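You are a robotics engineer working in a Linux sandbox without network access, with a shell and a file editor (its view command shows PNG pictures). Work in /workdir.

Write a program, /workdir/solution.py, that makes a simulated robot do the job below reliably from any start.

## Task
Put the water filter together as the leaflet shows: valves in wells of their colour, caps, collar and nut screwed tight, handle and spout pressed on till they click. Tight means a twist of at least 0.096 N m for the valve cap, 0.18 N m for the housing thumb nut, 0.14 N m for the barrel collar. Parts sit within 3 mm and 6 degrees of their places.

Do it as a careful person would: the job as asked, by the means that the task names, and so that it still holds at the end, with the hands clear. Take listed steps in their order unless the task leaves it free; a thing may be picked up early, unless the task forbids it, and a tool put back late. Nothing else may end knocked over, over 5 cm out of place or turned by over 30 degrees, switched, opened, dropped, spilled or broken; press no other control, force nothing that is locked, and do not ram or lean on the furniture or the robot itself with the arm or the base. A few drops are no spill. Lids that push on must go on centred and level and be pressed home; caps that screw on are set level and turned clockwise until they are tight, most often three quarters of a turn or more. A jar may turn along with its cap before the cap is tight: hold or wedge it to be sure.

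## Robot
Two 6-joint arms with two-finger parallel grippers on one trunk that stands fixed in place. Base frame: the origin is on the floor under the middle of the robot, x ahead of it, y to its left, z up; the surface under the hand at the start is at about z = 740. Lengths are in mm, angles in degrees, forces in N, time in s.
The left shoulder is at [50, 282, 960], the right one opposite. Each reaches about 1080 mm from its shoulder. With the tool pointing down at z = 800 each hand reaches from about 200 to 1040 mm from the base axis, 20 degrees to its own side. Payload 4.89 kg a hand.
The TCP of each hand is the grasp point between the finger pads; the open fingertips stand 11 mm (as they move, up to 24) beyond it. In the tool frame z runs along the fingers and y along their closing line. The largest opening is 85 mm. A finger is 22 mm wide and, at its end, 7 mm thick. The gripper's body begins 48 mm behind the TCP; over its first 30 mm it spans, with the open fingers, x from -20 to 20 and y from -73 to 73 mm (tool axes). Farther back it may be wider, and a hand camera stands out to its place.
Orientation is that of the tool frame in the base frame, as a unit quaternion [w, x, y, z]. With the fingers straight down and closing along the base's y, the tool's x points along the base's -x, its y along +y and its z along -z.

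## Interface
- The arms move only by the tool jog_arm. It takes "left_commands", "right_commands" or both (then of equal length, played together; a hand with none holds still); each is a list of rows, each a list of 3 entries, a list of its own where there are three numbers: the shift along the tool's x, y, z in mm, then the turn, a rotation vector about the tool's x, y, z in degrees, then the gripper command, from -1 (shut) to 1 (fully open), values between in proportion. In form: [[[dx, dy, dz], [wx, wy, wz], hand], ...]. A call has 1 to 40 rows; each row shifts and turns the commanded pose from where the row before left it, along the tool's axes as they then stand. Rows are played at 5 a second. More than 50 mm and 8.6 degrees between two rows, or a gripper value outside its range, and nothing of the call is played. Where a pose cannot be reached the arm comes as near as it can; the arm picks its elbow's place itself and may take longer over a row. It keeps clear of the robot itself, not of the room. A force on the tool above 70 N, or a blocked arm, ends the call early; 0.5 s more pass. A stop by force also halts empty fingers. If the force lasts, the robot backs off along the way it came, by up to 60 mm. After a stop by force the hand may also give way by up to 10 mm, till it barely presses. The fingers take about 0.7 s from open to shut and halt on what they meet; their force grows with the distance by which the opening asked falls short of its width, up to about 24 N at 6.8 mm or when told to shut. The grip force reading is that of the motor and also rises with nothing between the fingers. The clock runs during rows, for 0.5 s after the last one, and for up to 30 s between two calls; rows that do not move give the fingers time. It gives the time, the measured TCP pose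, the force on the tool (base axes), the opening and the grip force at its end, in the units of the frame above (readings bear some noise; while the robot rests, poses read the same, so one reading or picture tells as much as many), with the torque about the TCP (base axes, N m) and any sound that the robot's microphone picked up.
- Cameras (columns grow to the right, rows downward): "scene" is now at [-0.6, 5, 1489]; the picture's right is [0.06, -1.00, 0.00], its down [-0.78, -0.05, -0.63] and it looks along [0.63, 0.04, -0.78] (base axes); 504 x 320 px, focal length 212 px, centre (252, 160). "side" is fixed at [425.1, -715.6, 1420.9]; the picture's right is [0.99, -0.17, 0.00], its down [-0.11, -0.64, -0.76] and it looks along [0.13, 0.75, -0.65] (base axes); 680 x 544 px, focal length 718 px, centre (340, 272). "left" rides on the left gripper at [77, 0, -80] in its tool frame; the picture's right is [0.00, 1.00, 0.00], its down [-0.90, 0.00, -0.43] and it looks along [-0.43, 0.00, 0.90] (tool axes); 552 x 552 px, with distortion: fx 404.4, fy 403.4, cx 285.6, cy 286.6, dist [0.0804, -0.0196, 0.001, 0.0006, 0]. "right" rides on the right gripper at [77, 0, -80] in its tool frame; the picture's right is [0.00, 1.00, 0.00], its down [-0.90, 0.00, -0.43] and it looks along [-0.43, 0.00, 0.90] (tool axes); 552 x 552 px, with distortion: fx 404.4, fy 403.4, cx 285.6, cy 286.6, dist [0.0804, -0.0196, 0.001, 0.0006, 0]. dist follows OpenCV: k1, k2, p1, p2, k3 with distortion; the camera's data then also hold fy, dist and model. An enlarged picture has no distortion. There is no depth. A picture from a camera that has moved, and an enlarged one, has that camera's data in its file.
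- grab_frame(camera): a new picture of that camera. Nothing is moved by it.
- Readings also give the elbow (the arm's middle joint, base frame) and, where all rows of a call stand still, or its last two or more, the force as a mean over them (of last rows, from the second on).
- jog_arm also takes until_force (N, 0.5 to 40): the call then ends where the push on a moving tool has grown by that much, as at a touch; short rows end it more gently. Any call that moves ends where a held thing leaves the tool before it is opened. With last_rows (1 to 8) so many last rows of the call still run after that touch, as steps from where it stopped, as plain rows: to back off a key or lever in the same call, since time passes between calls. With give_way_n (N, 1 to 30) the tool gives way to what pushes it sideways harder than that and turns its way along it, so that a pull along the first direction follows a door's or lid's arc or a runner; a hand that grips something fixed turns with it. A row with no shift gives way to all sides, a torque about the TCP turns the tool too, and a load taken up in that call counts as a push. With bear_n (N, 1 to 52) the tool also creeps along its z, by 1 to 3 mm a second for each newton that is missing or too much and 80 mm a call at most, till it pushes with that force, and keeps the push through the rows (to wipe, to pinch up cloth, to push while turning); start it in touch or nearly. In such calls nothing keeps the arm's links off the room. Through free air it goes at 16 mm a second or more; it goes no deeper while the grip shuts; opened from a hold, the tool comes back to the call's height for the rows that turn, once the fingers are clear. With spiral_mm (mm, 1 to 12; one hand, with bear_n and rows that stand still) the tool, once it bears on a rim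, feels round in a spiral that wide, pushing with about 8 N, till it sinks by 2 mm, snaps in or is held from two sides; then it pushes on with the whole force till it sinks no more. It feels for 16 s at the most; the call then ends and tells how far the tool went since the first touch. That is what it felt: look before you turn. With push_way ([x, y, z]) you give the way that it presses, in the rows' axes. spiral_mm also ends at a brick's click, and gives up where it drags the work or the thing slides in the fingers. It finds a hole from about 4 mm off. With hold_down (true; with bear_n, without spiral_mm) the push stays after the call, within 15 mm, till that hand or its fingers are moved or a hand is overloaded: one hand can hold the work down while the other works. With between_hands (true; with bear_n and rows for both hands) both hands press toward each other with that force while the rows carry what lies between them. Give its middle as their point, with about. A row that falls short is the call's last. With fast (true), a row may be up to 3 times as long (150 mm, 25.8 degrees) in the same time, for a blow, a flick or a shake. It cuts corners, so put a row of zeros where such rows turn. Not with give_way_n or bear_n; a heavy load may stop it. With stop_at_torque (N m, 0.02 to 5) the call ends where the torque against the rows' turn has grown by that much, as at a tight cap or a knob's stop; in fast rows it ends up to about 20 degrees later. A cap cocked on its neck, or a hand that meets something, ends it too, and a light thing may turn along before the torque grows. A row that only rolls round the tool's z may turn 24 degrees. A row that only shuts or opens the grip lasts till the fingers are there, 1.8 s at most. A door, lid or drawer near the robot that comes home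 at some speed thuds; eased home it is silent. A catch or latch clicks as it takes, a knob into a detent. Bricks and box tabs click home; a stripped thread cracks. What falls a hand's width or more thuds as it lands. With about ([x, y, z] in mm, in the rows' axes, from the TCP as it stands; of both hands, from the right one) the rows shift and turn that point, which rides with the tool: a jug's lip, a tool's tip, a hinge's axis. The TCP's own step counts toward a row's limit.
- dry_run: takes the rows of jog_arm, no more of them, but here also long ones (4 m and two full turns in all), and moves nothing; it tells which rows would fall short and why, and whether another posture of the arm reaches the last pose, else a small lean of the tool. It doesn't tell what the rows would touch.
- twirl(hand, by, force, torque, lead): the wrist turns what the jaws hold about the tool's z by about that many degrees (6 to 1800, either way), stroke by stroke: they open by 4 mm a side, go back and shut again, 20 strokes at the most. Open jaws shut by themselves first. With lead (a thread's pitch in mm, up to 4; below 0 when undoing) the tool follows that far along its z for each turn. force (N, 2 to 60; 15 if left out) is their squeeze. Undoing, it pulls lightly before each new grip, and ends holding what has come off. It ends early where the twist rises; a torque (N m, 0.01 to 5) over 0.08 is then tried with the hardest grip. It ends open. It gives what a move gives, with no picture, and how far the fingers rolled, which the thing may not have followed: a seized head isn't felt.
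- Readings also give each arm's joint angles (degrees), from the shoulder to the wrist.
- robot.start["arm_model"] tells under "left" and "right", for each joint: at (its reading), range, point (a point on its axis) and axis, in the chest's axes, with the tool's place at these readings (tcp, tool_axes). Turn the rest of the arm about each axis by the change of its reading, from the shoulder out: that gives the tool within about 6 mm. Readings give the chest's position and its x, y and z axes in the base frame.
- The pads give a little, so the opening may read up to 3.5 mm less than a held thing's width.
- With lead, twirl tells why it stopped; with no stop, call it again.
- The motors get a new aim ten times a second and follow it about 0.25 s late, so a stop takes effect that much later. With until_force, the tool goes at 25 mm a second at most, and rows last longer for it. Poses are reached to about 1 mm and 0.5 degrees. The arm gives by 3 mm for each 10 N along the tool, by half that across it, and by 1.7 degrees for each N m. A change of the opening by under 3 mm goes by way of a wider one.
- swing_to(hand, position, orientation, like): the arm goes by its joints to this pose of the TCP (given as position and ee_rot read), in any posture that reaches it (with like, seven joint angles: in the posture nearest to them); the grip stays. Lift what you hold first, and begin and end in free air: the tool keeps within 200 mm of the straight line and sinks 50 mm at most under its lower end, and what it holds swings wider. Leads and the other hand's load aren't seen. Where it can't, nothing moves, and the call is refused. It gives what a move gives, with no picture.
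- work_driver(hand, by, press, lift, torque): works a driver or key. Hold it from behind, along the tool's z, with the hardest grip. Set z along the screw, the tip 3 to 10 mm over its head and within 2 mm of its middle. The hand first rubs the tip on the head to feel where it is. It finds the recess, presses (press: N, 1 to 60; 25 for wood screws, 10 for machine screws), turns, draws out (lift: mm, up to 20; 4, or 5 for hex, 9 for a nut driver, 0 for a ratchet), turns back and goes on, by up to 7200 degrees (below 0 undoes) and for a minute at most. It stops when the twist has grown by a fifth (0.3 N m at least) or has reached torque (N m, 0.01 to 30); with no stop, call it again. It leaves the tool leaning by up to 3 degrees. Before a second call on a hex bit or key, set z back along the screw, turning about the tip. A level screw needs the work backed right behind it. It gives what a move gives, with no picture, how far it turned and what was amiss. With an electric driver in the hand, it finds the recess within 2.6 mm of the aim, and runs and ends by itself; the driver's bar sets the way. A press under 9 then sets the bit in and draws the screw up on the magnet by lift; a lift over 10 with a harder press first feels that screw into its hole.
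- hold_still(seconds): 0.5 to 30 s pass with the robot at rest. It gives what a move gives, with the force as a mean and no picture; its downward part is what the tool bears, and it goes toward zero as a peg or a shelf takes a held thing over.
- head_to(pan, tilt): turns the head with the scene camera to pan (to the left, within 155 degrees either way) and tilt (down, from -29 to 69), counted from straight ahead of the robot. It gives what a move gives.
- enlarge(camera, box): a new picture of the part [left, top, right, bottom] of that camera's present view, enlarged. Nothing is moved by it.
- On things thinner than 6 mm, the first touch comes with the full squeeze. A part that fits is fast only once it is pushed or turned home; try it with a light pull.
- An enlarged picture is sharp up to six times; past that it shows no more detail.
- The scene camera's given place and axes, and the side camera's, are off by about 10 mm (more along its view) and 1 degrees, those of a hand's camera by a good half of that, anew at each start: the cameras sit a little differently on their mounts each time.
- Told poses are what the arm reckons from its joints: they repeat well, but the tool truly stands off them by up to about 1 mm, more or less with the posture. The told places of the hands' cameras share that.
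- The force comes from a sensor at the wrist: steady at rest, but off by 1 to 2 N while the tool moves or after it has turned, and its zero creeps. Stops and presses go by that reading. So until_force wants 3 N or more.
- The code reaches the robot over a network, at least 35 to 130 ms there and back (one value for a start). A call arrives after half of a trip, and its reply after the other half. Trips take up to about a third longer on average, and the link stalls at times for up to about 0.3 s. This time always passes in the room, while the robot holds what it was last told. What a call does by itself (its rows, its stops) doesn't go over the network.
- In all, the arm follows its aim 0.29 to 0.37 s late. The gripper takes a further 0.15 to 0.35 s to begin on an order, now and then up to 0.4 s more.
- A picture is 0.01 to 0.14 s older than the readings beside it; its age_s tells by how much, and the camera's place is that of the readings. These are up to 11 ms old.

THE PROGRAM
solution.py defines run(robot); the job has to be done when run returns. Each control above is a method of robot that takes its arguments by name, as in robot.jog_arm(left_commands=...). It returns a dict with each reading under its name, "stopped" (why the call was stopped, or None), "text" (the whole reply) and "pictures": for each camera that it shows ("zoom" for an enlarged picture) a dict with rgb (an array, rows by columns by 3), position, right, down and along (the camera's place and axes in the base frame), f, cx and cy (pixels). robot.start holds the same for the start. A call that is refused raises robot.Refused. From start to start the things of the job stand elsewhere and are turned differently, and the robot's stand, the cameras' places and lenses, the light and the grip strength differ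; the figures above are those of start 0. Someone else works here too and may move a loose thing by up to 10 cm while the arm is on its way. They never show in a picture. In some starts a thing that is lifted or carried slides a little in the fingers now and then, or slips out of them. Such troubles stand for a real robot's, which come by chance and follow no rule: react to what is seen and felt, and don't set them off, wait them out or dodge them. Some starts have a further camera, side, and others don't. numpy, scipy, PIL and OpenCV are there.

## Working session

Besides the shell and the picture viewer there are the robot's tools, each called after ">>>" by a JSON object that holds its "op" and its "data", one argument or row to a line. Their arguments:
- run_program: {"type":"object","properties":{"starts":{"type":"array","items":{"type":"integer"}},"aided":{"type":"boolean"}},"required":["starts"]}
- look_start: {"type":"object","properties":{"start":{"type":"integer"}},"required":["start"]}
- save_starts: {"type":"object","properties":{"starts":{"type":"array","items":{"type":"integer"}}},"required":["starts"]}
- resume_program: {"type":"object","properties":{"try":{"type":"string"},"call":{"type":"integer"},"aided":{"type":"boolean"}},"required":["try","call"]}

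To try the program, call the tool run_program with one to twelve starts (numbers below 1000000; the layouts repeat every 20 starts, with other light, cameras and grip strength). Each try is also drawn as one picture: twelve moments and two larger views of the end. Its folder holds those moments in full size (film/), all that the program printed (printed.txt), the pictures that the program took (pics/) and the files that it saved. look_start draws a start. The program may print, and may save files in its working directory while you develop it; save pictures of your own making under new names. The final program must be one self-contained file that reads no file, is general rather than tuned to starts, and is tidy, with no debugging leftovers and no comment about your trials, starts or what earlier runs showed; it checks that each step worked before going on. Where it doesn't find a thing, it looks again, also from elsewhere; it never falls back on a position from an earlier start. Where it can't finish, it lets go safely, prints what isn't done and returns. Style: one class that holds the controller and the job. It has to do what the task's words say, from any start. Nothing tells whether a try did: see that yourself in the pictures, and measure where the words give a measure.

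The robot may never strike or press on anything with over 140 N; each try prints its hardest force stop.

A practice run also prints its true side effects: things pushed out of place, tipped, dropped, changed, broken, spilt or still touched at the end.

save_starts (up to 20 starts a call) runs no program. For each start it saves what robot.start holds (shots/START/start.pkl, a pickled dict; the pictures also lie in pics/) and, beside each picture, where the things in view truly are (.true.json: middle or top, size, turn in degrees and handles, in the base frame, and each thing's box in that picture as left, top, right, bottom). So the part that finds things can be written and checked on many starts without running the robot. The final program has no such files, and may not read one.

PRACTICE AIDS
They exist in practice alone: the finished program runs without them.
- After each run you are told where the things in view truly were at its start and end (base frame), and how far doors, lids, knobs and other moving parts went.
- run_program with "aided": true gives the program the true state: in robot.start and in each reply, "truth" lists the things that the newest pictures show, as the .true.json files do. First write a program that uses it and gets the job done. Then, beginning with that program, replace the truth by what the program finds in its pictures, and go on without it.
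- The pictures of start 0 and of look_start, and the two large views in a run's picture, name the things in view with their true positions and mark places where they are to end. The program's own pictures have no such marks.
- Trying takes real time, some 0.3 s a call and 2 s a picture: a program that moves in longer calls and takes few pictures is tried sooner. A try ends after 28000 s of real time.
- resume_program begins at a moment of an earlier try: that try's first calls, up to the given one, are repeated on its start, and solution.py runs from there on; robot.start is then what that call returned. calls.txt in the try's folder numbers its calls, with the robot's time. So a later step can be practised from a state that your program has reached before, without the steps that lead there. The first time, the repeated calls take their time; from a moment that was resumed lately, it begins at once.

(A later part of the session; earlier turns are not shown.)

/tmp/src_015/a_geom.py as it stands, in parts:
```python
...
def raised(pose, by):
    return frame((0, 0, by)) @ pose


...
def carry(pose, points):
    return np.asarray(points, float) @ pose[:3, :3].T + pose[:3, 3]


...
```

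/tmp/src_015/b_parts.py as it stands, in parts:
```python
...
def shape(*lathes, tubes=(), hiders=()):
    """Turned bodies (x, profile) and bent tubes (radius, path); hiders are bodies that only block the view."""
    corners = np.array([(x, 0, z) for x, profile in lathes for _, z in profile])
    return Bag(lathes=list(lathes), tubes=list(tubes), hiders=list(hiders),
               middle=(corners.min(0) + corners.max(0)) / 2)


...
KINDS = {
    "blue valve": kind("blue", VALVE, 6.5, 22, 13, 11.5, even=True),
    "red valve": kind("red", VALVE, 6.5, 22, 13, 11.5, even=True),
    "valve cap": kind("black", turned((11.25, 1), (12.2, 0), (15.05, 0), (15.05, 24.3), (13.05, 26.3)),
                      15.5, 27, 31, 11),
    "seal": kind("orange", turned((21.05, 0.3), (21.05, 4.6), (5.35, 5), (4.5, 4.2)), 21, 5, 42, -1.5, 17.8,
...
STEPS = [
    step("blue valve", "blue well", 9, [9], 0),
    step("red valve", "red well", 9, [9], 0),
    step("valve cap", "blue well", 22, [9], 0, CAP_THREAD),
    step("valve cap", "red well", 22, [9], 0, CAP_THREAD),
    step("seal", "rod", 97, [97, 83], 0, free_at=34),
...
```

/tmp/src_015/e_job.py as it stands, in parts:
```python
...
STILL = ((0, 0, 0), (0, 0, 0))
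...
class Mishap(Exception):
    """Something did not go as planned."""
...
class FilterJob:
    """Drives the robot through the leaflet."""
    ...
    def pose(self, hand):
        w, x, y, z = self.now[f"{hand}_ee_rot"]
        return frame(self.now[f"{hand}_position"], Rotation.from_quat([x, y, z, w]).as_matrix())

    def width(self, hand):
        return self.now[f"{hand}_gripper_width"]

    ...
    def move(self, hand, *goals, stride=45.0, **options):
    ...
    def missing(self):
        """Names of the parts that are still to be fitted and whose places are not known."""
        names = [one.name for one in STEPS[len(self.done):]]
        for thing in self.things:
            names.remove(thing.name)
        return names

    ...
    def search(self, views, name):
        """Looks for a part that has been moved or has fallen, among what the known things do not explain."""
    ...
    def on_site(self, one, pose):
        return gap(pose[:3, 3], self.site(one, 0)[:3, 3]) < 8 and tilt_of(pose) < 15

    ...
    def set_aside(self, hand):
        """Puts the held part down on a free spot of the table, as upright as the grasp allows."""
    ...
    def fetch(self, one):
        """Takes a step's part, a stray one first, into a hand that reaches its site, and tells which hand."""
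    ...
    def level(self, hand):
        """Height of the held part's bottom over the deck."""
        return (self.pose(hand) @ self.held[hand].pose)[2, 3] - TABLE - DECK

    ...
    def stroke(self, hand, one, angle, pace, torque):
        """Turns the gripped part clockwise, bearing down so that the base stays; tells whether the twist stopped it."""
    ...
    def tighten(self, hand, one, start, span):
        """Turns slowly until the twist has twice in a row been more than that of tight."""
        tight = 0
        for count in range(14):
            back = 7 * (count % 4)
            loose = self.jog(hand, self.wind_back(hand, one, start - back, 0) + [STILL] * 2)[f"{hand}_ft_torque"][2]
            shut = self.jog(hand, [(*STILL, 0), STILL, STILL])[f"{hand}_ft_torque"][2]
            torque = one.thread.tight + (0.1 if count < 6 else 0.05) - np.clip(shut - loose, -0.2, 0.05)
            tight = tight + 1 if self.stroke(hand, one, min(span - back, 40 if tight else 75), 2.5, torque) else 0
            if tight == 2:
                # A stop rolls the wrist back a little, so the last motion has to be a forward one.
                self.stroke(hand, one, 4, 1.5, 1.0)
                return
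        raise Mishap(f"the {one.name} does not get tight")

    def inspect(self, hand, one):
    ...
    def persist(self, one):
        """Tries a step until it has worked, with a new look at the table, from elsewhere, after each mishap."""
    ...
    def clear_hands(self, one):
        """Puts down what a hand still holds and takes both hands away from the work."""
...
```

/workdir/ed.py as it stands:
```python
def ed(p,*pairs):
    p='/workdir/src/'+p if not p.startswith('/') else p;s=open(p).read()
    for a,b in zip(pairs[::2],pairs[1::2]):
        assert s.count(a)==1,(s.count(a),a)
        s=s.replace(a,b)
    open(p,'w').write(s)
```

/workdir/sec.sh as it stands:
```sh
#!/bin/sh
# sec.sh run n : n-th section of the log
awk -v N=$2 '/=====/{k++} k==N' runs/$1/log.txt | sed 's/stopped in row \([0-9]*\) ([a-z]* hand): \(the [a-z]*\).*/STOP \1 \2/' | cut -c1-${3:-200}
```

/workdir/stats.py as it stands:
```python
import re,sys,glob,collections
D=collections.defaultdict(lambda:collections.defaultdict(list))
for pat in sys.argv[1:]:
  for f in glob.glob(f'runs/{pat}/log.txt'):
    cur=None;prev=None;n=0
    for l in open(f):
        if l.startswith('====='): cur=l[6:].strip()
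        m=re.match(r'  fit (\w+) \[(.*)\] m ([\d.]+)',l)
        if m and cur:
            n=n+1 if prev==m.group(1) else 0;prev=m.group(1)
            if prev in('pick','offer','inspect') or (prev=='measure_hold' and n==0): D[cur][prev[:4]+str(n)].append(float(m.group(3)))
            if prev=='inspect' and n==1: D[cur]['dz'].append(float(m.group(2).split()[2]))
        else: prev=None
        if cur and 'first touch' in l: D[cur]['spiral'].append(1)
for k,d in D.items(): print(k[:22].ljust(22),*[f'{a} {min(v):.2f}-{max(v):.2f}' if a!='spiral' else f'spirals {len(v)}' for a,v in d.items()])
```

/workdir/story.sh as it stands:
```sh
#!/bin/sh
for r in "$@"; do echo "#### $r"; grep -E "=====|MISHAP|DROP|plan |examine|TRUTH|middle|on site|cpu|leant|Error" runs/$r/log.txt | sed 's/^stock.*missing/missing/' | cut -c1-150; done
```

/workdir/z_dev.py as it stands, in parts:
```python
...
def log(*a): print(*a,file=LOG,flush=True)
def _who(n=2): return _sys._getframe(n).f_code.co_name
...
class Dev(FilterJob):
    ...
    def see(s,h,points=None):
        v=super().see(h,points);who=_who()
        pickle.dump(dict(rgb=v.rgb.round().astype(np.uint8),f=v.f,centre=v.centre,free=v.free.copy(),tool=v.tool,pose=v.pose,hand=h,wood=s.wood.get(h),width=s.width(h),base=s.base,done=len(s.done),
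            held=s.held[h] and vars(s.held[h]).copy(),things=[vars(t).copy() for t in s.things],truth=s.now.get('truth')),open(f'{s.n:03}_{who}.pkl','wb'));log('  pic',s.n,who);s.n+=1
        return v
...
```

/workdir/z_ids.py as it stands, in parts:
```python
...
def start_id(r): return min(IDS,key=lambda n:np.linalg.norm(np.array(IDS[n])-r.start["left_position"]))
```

View /workdir/runs/015_start203/film.png

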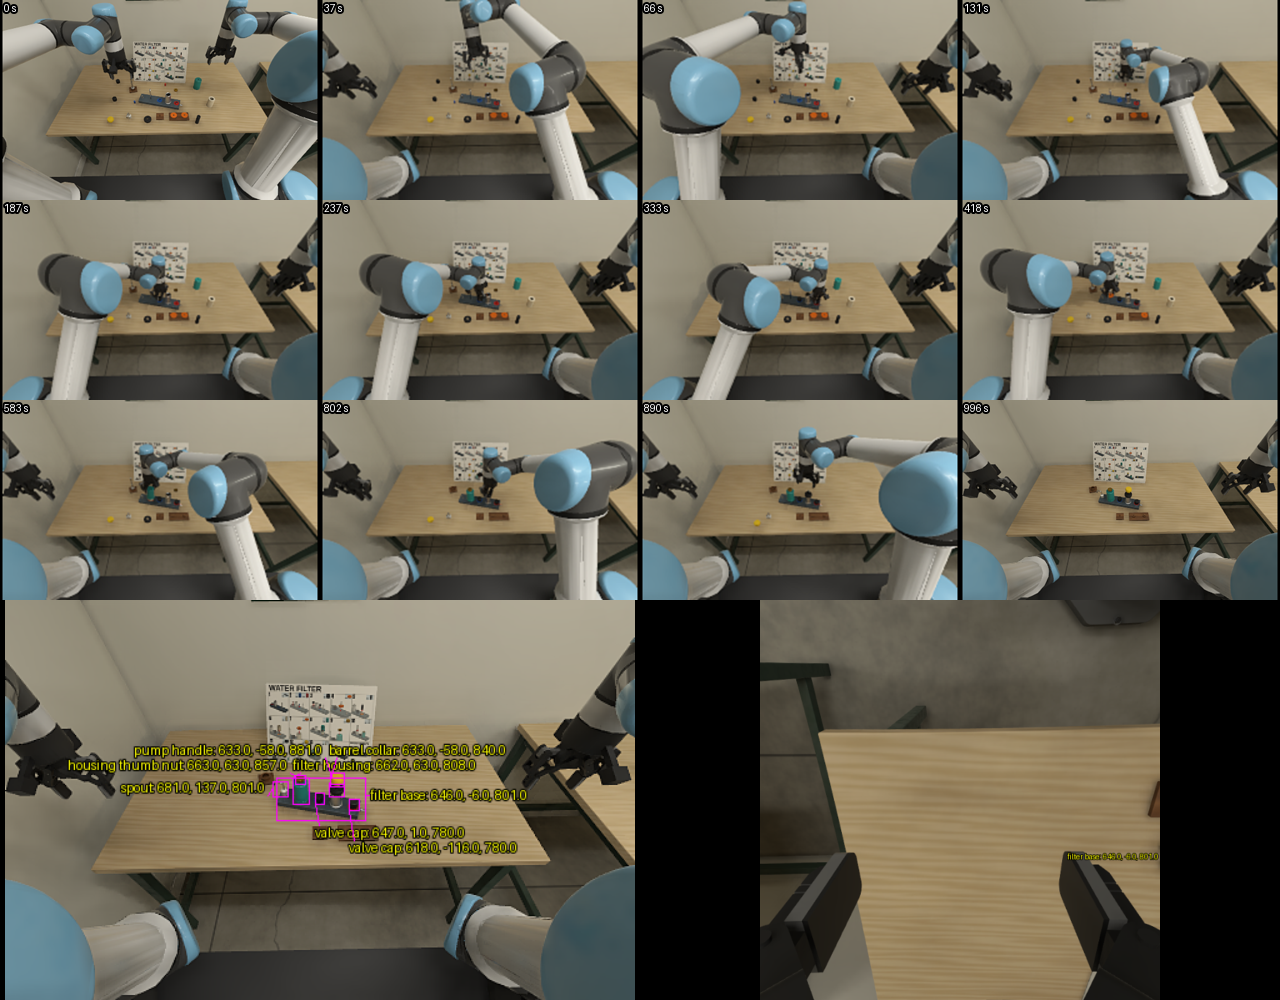

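```bash
cd /workdir && cat > tight.py <<'E'
import re,sys,glob
for pat in sys.argv[1:]:
  for f in sorted(glob.glob(f'runs/{pat}/log.txt')):
    out=[];cur=None;L=open(f).read().split('=====')[1:]
    for s in L:
        name=s.split('\n')[0].strip();t=[l for l in s.split('\n') if 'stroke<tighten' in l]
        if t: out.append(f"{name.split()[1]} n{len(t)} T"+re.search(r'T \[.*?, .*?, (.*?)\]',t[-1]).group(1))
        h=re.findall(r'heard: (\w+)',s)
        if h: out.append(name.split()[0]+':'+','.join(h))
    print(f.split('/')[1],out)
E
python tight.py '015_*'; python stats.py '015_*'; ./story.sh 015_start203 015_start205 015_start210 | grep -v "=====\|plan"
```

```text
015_start200 ['cap n3 T0.42', 'cap n3 T0.42', 'thumb n4 T0.18', 'collar n3 T0.48', 'pump:snap', 'spout:snap']
015_start201 ['cap n3 T0.25', 'cap n3 T0.43', 'thumb n4 T0.14', 'collar n3 T0.56', 'pump:snap', 'spout:snap']
015_start202 ['cap n3 T0.6', 'cap n3 T0.44', 'thumb n4 T0.21', 'collar n3 T0.25', 'pump:snap', 'spout:snap']
015_start203 ['cap n3 T0.38', 'cap n3 T0.23', 'thumb n4 T0.16', 'collar n3 T0.45', 'pump:snap', 'spout:snap']
015_start204 ['cap n3 T0.41', 'cap n3 T0.31', 'thumb n4 T0.2', 'collar n3 T0.23', 'pump:snap', 'spout:snap']
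015_start205 ['cap n3 T0.32', 'cap n3 T0.48', 'thumb n3 T0.18', 'collar n3 T0.47', 'pump:snap', 'spout:snap']
015_start210 ['cap n3 T0.33', 'cap n3 T0.2', 'thumb n4 T0.16', 'collar n3 T0.25', 'pump:snap', 'spout:snap']
015_start219 ['cap n3 T0.49', 'cap n3 T0.19', 'thumb n4 T0.17', 'collar n3 T0.4', 'pump:snap', 'spout:snap']
blue valve blue well   pick0 0.00-0.91 offe0 0.58-0.66 insp0 0.70-0.81 insp1 0.65-0.75 dz -2.43--0.17
red valve red well     pick0 0.71-0.91 offe0 0.47-0.66 insp0 0.71-0.84 insp1 0.58-0.75 dz -2.44--0.14
valve cap blue well    pick0 0.65-0.79 offe0 0.51-0.70 insp0 0.78-0.84 insp1 0.80-0.90 dz -0.10-0.44
valve cap red well     pick0 0.63-0.77 offe0 0.50-0.69 insp0 0.80-0.90 insp1 0.75-0.91 dz -0.24-0.24
seal rod               pick0 0.66-0.92 offe0 0.46-0.80 insp0 0.74-0.85 insp1 0.73-0.93 dz -2.11--0.16 spirals 5
carbon core rod        pick0 0.57-0.83 offe0 0.60-0.87 insp0 0.79-0.84 insp1 0.75-0.95 dz -2.09--0.24
ceramic element rod    pick0 0.68-0.84 offe0 0.55-0.80 insp0 0.64-0.84 insp1 0.73-0.91 dz -0.82-0.54
filter housing rod     pick0 0.51-0.76 offe0 0.52-0.86 insp0 0.71-0.85 insp1 0.64-0.86 dz -0.14-0.40 spirals 1
housing thumb nut rod  pick0 0.44-0.64 offe0 0.67-0.83 insp0 0.70-0.80 insp1 0.74-0.88 dz -0.30-0.50
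piston barrel          pick0 0.63-0.69 offe0 0.77-0.96 insp0 0.70-0.83 insp1 0.68-0.86 dz -2.09--0.25
barrel collar barrel   pick0 0.48-0.71 offe0 0.66-0.80 insp0 0.68-0.80 insp1 0.60-0.71 dz -0.35-0.21
pump handle barrel     pick0 0.00-0.80 offe0 0.49-0.66 insp0 0.60-0.81 insp1 0.63-0.75 dz -0.37-0.75
spout nipple           pick0 0.65-0.80 offe0 0.48-0.80 insp0 0.69-0.84 insp1 0.81-0.88 dz 0.49-2.37
#### 015_start203
missing [] cpu 45
MISHAP the pump handle is no longer where it was
on site? no
examine pump handle [472.3 267.9 739. ] tilt 1 aim 132 head 0
  fit examine [-0.   -0.    0.   -0.01  0.   -0.01] m 0.75 sh 1.00
examined True [471.7 267.8 740. ] tilt 0 aim 13 head -0
missing [] cpu 40
#### 015_start205
missing [] cpu 42
MISHAP the blue valve is no longer where it was
on site? no
examine blue valve [232.8 -74.7 739.3] tilt 0 aim -30 head 0
  fit examine [ 0.    0.   -0.   -0.   -0.02 -0.02] m 0.95 sh 1.00
examined True [234.3 -74.4 740. ] tilt 0 aim 149 head -0
missing [] cpu 14
#### 015_start210
missing [] cpu 48
MISHAP the blue valve is no longer where it was
on site? no
examine blue valve [ 268.3 -114.   761.1] tilt 179 aim 77 head 180
  fit examine [ 0.02  0.    1.02 -0.06 -0.09 -0.  ] m 0.83 sh 1.00
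examined True [ 268.8 -114.3  740. ] tilt 0 aim -76 head -0
missing [] cpu 14
```

```bash
cd /workdir && for r in 201 203 210; do ./sec.sh 015_start$r 10 260 | grep "tighten\|let_go" | head -12; echo; done; grep -m1 "the torque" runs/015_start201/log.txt
```

```text
#324 687.1 r tighten<screw 12 [ 64.27   0.8  138.4 ]  F [-0.1, 0.0, 0.4] T [0.01, -0.02, 0.0] w 41.1 0.3 j6 -159.9 
#325 688.8 r tighten<screw 3 [ 64.26   0.9  138.5 ]  F [-0.1, 0.3, 0.3] T [-0.03, -0.01, 0.02] w 30.0 27.6 j6 -159.9 
#326 699.3 r stroke<tighten<screw 34 [ 64.68   0.76 137.9 ]  F [0.2, 0.7, -0.2] T [-0.03, -0.07, 0.07] w 30.0 28.0 j6 -84.8 
#327 702.4 r tighten<screw 6 [ 64.86   0.28 139.9 ]  F [0.1, 0.0, -0.4] T [0.02, 0.01, -0.01] w 40.8 0.1 j6 -153.1 
#328 704.3 r tighten<screw 3 [ 64.33   0.41 139.2 ]  F [-0.1, 0.4, -0.4] T [-0.09, 0.02, -0.02] w 29.7 27.8 j6 -153.1 
#329 706.4 r stroke<tighten<screw 34 [ 64.33   0.41 139.2 ]  F [-0.2, -0.1, 0.5] T [0.03, -0.02, -0.14] w 29.7 28.1 j6 -146.2 STOP 5 the torque
#330 708.3 r tighten<screw 4 [ 64.33   0.41 139.2 ]  F [-0.1, 0.1, 0.2] T [-0.01, -0.01, 0.0] w 40.8 0.1 j6 -146.5 
#331 710.1 r tighten<screw 3 [ 64.33   0.41 139.3 ]  F [0.2, 0.3, 0.5] T [-0.04, 0.03, 0.01] w 29.7 28.5 j6 -146.5 
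#332 711.4 r stroke<tighten<screw 20 [ 64.33   0.41 139.2 ]  F [0.1, -0.4, 0.7] T [0.06, 0.0, -0.12] w 29.7 27.9 j6 -145.0 STOP 4 the torque
#333 713.3 r stroke<tighten<screw 6 [ 64.33   0.41 139.1 ]  F [0.5, -0.3, 0.3] T [0.0, 0.06, 0.14] w 29.7 27.7 j6 -141.6 
#334 714.7 r grip<let_go 1 [524.4  -5.5 879.2]  F [0.0, 0.1, 0.0] T [-0.02, 0.0, 0.0] w 43.5 0.0 j6 -141.0 
#335 716.6 r move<let_go 6 [524.4  -5.8 965. ]  F [0.2, 0.1, 0.0] T [-0.01, 0.03, 0.0] w 43.5 0.1 j6 -141.0 

#320 684.2 r tighten<screw 12 [ 64.35  -0.57 138.6 ]  F [-0.3, 0.4, -0.1] T [-0.06, -0.04, 0.01] w 41.3 0.0 j6 -160.0 
#321 685.9 r tighten<screw 3 [ 64.16  -0.61 138.7 ]  F [-0.1, -0.5, -0.2] T [-0.07, -0.03, 0.0] w 30.1 25.3 j6 -159.9 
#322 694.5 r stroke<tighten<screw 34 [ 64.09  -0.32 138.1 ]  F [-0.2, -0.4, 1.5] T [-0.02, -0.05, 0.12] w 30.1 25.1 j6 -85.0 
#323 696.8 r tighten<screw 6 [ 64.52  -0.42 139.7 ]  F [0.0, 0.0, 0.1] T [-0.02, 0.0, -0.01] w 41.3 0.0 j6 -153.0 
#324 698.5 r tighten<screw 3 [ 64.33  -0.88 139.5 ]  F [-0.2, -0.3, 0.5] T [-0.05, -0.01, -0.01] w 29.7 24.9 j6 -153.0 
#325 700.5 r stroke<tighten<screw 34 [ 64.23  -0.9  139.5 ]  F [-0.5, -0.8, 1.3] T [0.13, 0.03, -0.1] w 29.7 25.4 j6 -146.6 STOP 5 the torque
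#326 702.4 r tighten<screw 4 [ 64.42  -0.86 138.8 ]  F [0.0, -0.3, 0.3] T [0.07, 0.01, 0.02] w 40.9 0.1 j6 -146.2 
#327 704.2 r tighten<screw 3 [ 64.33  -0.88 138.9 ]  F [0.0, -0.4, 0.6] T [0.03, 0.0, 0.03] w 29.7 24.7 j6 -146.2 
#328 705.7 r stroke<tighten<screw 20 [ 64.35  -0.98 138.9 ]  F [0.2, -0.4, 0.6] T [0.03, 0.02, -0.14] w 29.7 25.0 j6 -141.9 STOP 4 the torque
#329 707.6 r stroke<tighten<screw 6 [ 64.28  -1.1  138.7 ]  F [0.5, 0.7, -0.4] T [-0.07, -0.1, 0.16] w 30.1 23.7 j6 -138.6 
#330 708.9 r grip<let_go 1 [663.4  62.4 878.7]  F [-0.6, 0.4, -0.2] T [-0.06, -0.08, 0.01] w 44.1 0.1 j6 -138.0 
#331 710.8 r move<let_go 6 [663.1  62.2 964.9]  F [-0.2, 0.0, -0.5] T [0.01, -0.03, 0.0] w 44.1 0.1 j6 -138.0 

#367 746.7 r tighten<screw 12 [ 64.45   0.08 138.6 ]  F [0.7, 0.1, -0.2] T [-0.02, 0.1, 0.01] w 40.7 0.0 j6 -159.9 
#368 748.8 r tighten<screw 3 [ 64.67   0.12 138.7 ]  F [0.9, -0.7, 0.4] T [-0.1, 0.09, 0.0] w 29.6 33.2 j6 -159.8 
#369 759.0 r stroke<tighten<screw 34 [ 64.79   0.19 137.6 ]  F [0.0, -0.2, 0.3] T [0.05, -0.09, 0.09] w 28.9 33.0 j6 -85.3 
#370 762.1 r tighten<screw 6 [ 64.62  -0.07 140.1 ]  F [-0.3, -0.3, 0.1] T [0.04, -0.04, 0.0] w 41.0 0.2 j6 -152.5 
#371 763.8 r tighten<screw 3 [ 64.69  -0.19 140.2 ]  F [-0.4, -1.2, 0.4] T [0.01, 0.0, 0.0] w 29.6 32.9 j6 -152.4 
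#372 767.3 r stroke<tighten<screw 34 [ 64.82   0.29 139.2 ]  F [-0.4, 0.4, 0.7] T [-0.05, -0.05, -0.2] w 28.9 32.4 j6 -132.1 STOP 12 the torque
#373 769.0 r tighten<screw 4 [ 64.79   0.19 139.1 ]  F [0.0, 0.1, 0.9] T [-0.02, 0.0, 0.0] w 41.0 0.1 j6 -146.4 
#374 770.6 r tighten<screw 3 [ 64.79   0.19 139.2 ]  F [0.4, -0.2, 0.6] T [0.02, 0.03, 0.0] w 30.0 32.8 j6 -146.3 
#375 773.5 r stroke<tighten<screw 20 [ 65.1    0.94 138.1 ]  F [-1.0, 0.5, 0.3] T [0.04, -0.14, -0.19] w 28.9 32.1 j6 -130.4 STOP 10 the torque
#376 775.3 r stroke<tighten<screw 6 [ 65.13   1.03 138.1 ]  F [1.7, 1.0, -0.2] T [-0.12, 0.1, 0.16] w 29.3 32.8 j6 -127.1 
#377 776.5 r grip<let_go 1 [549.2  26.8 878. ]  F [0.8, 0.3, -0.4] T [-0.04, 0.1, 0.01] w 43.3 0.0 j6 -126.8 
#378 778.4 r move<let_go 6 [548.8  26.5 965. ]  F [0.8, 0.2, -0.3] T [-0.03, 0.11, 0.01] w 43.3 0.0 j6 -126.8 

#124 273.8 l stroke<tighten<screw 34 [-0.38 -0.17 60.  ]  F [2.3, 0.0, -0.7] T [-0.07, 0.32, -0.1] w 30.3 27.8 j6 -61.7 stopped in row 19 (left hand): the torque grew by the amount asked; the commanded pose is now the measured one
```

```bash
cd /workdir && python - <<'E'
from ed import ed
ed('e_job.py','''                # A stop rolls the wrist back a little, so the last motion has to be a forward one.
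                self.stroke(hand, one, 4, 1.5, 1.0)
                return
        raise Mishap(f"the {one.name} does not get tight")
''','''                return self.nip_up(hand, one, loose + one.thread.tight + 0.06)
        raise Mishap(f"the {one.name} does not get tight")

    def nip_up(self, hand, one, torque):
        """Turns on by a few degrees until a twist is read at rest, since a stop rolls the wrist back a little."""
        for angle in (4, 2, 2, 2):
            self.stroke(hand, one, angle, 1.5, 1.0)
            if self.now[f"{hand}_ft_torque"][2] > torque:
                return
''')
E
cat > z_exp.py <<'E'
ALL=[8,9,13,2,12,4,10,11,0,5,6]
ORDER={n:[ALL[(5*n+i)%11] for i in range(5)] for n in range(20)}
SEED=1
class Exp(Dev):
    drop=False;mode=''
    def tr(s,name,tag='TRUTH'):
        log(tag,[(t['centre'],t['yaw'],t['tilt']) for t in s.now.get('truth',[]) if t['name']==name])
    def look_on_site(s,one): super().look_on_site(one);s.tr(one.name)
    def sweep(s,shift):
        vs=super().sweep(shift);log('TRUTH sweep',{(*t['centre'],t['yaw'],t['tilt']) for T in s.truths[-8:] for t in T if t['name']==s.one.name});return vs
    def see(s,h,points=None):
        v=FilterJob.see(s,h,points);s.keep(v,h,_who());s.truths.append(s.now.get('truth',[]));return v
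    def examine(s,name,pose):
        r=super().examine(name,pose);s.tr(name)
        if r: log('  middle',carry(s.things[-1].pose,KINDS[name].shape.middle))
        return r
    def jog(s,hand,rows,**k):
        if s.drop and s.held[hand]:
            s.drop=False;i=max(0,int(s.rng.uniform(.05,1.0)*len(rows))-1);w=s.width(hand)+10;log('DROP row',i,'of',len(rows))
            rows=[(*r[:2],w if i<=n<i+4 else 0) for n,r in enumerate(rows+[STILL]*6)]
        return super().jog(hand,rows,**k)
    def offer(s,hand,one):
        if s.mode=='N': s.mode='';s.drop=True
        return super().offer(hand,one)
    def install(s,one):
        try:
            hand=s.fetch(one)
            if s.on_site(one,s.pose(hand)@s.held[hand].pose): s.move(hand,raised(s.pose(hand),one.top+10-s.level(hand)),stride=5)
            s.offer(hand,one);s.tr(one.name,'TRUTH HELD');s.set_aside(hand)
        except Mishap as e: log('MISHAP',e);raise
    def work(s):
        n=start_id(s.robot);s.rng=np.random.default_rng(n+100*SEED);s.truths=[];res=[]
        for one in [STEPS[i] for i in ORDER[n]]:
            s.mode='N';ok=s.persist(one);res.append(one.name+(' ok' if ok else ' FAILED'));log('RESULT',res[-1])
            if not ok:
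                s.clear_hands(one)
                if one.name in s.missing(): STEPS[:]=[x for x in STEPS if x is not one]
        s.clear_hands(one);_sys.stdout.write(str(res)+'\n')
JOB=Exp
SHIFTS=SHIFTS[:4]
def print(*a):
    if 'Trace' in str(a) or 'Error' in str(a) or 'File' in str(a): _sys.stdout.write(str(a)+'\n')
E
python - <<'E'
from ed import ed
ed('/workdir/z_dev.py','''        v=super().see(h,points);who=_who()
''','''        v=super().see(h,points);return s.keep(v,h,_who())
    def keep(s,v,h,who):
''')
E
sed -i 's/leant|Error/leant|Error|RESULT/' story.sh; ./build.sh z_dev.py z_ids.py z_exp.py
```

```text
(no output)
```

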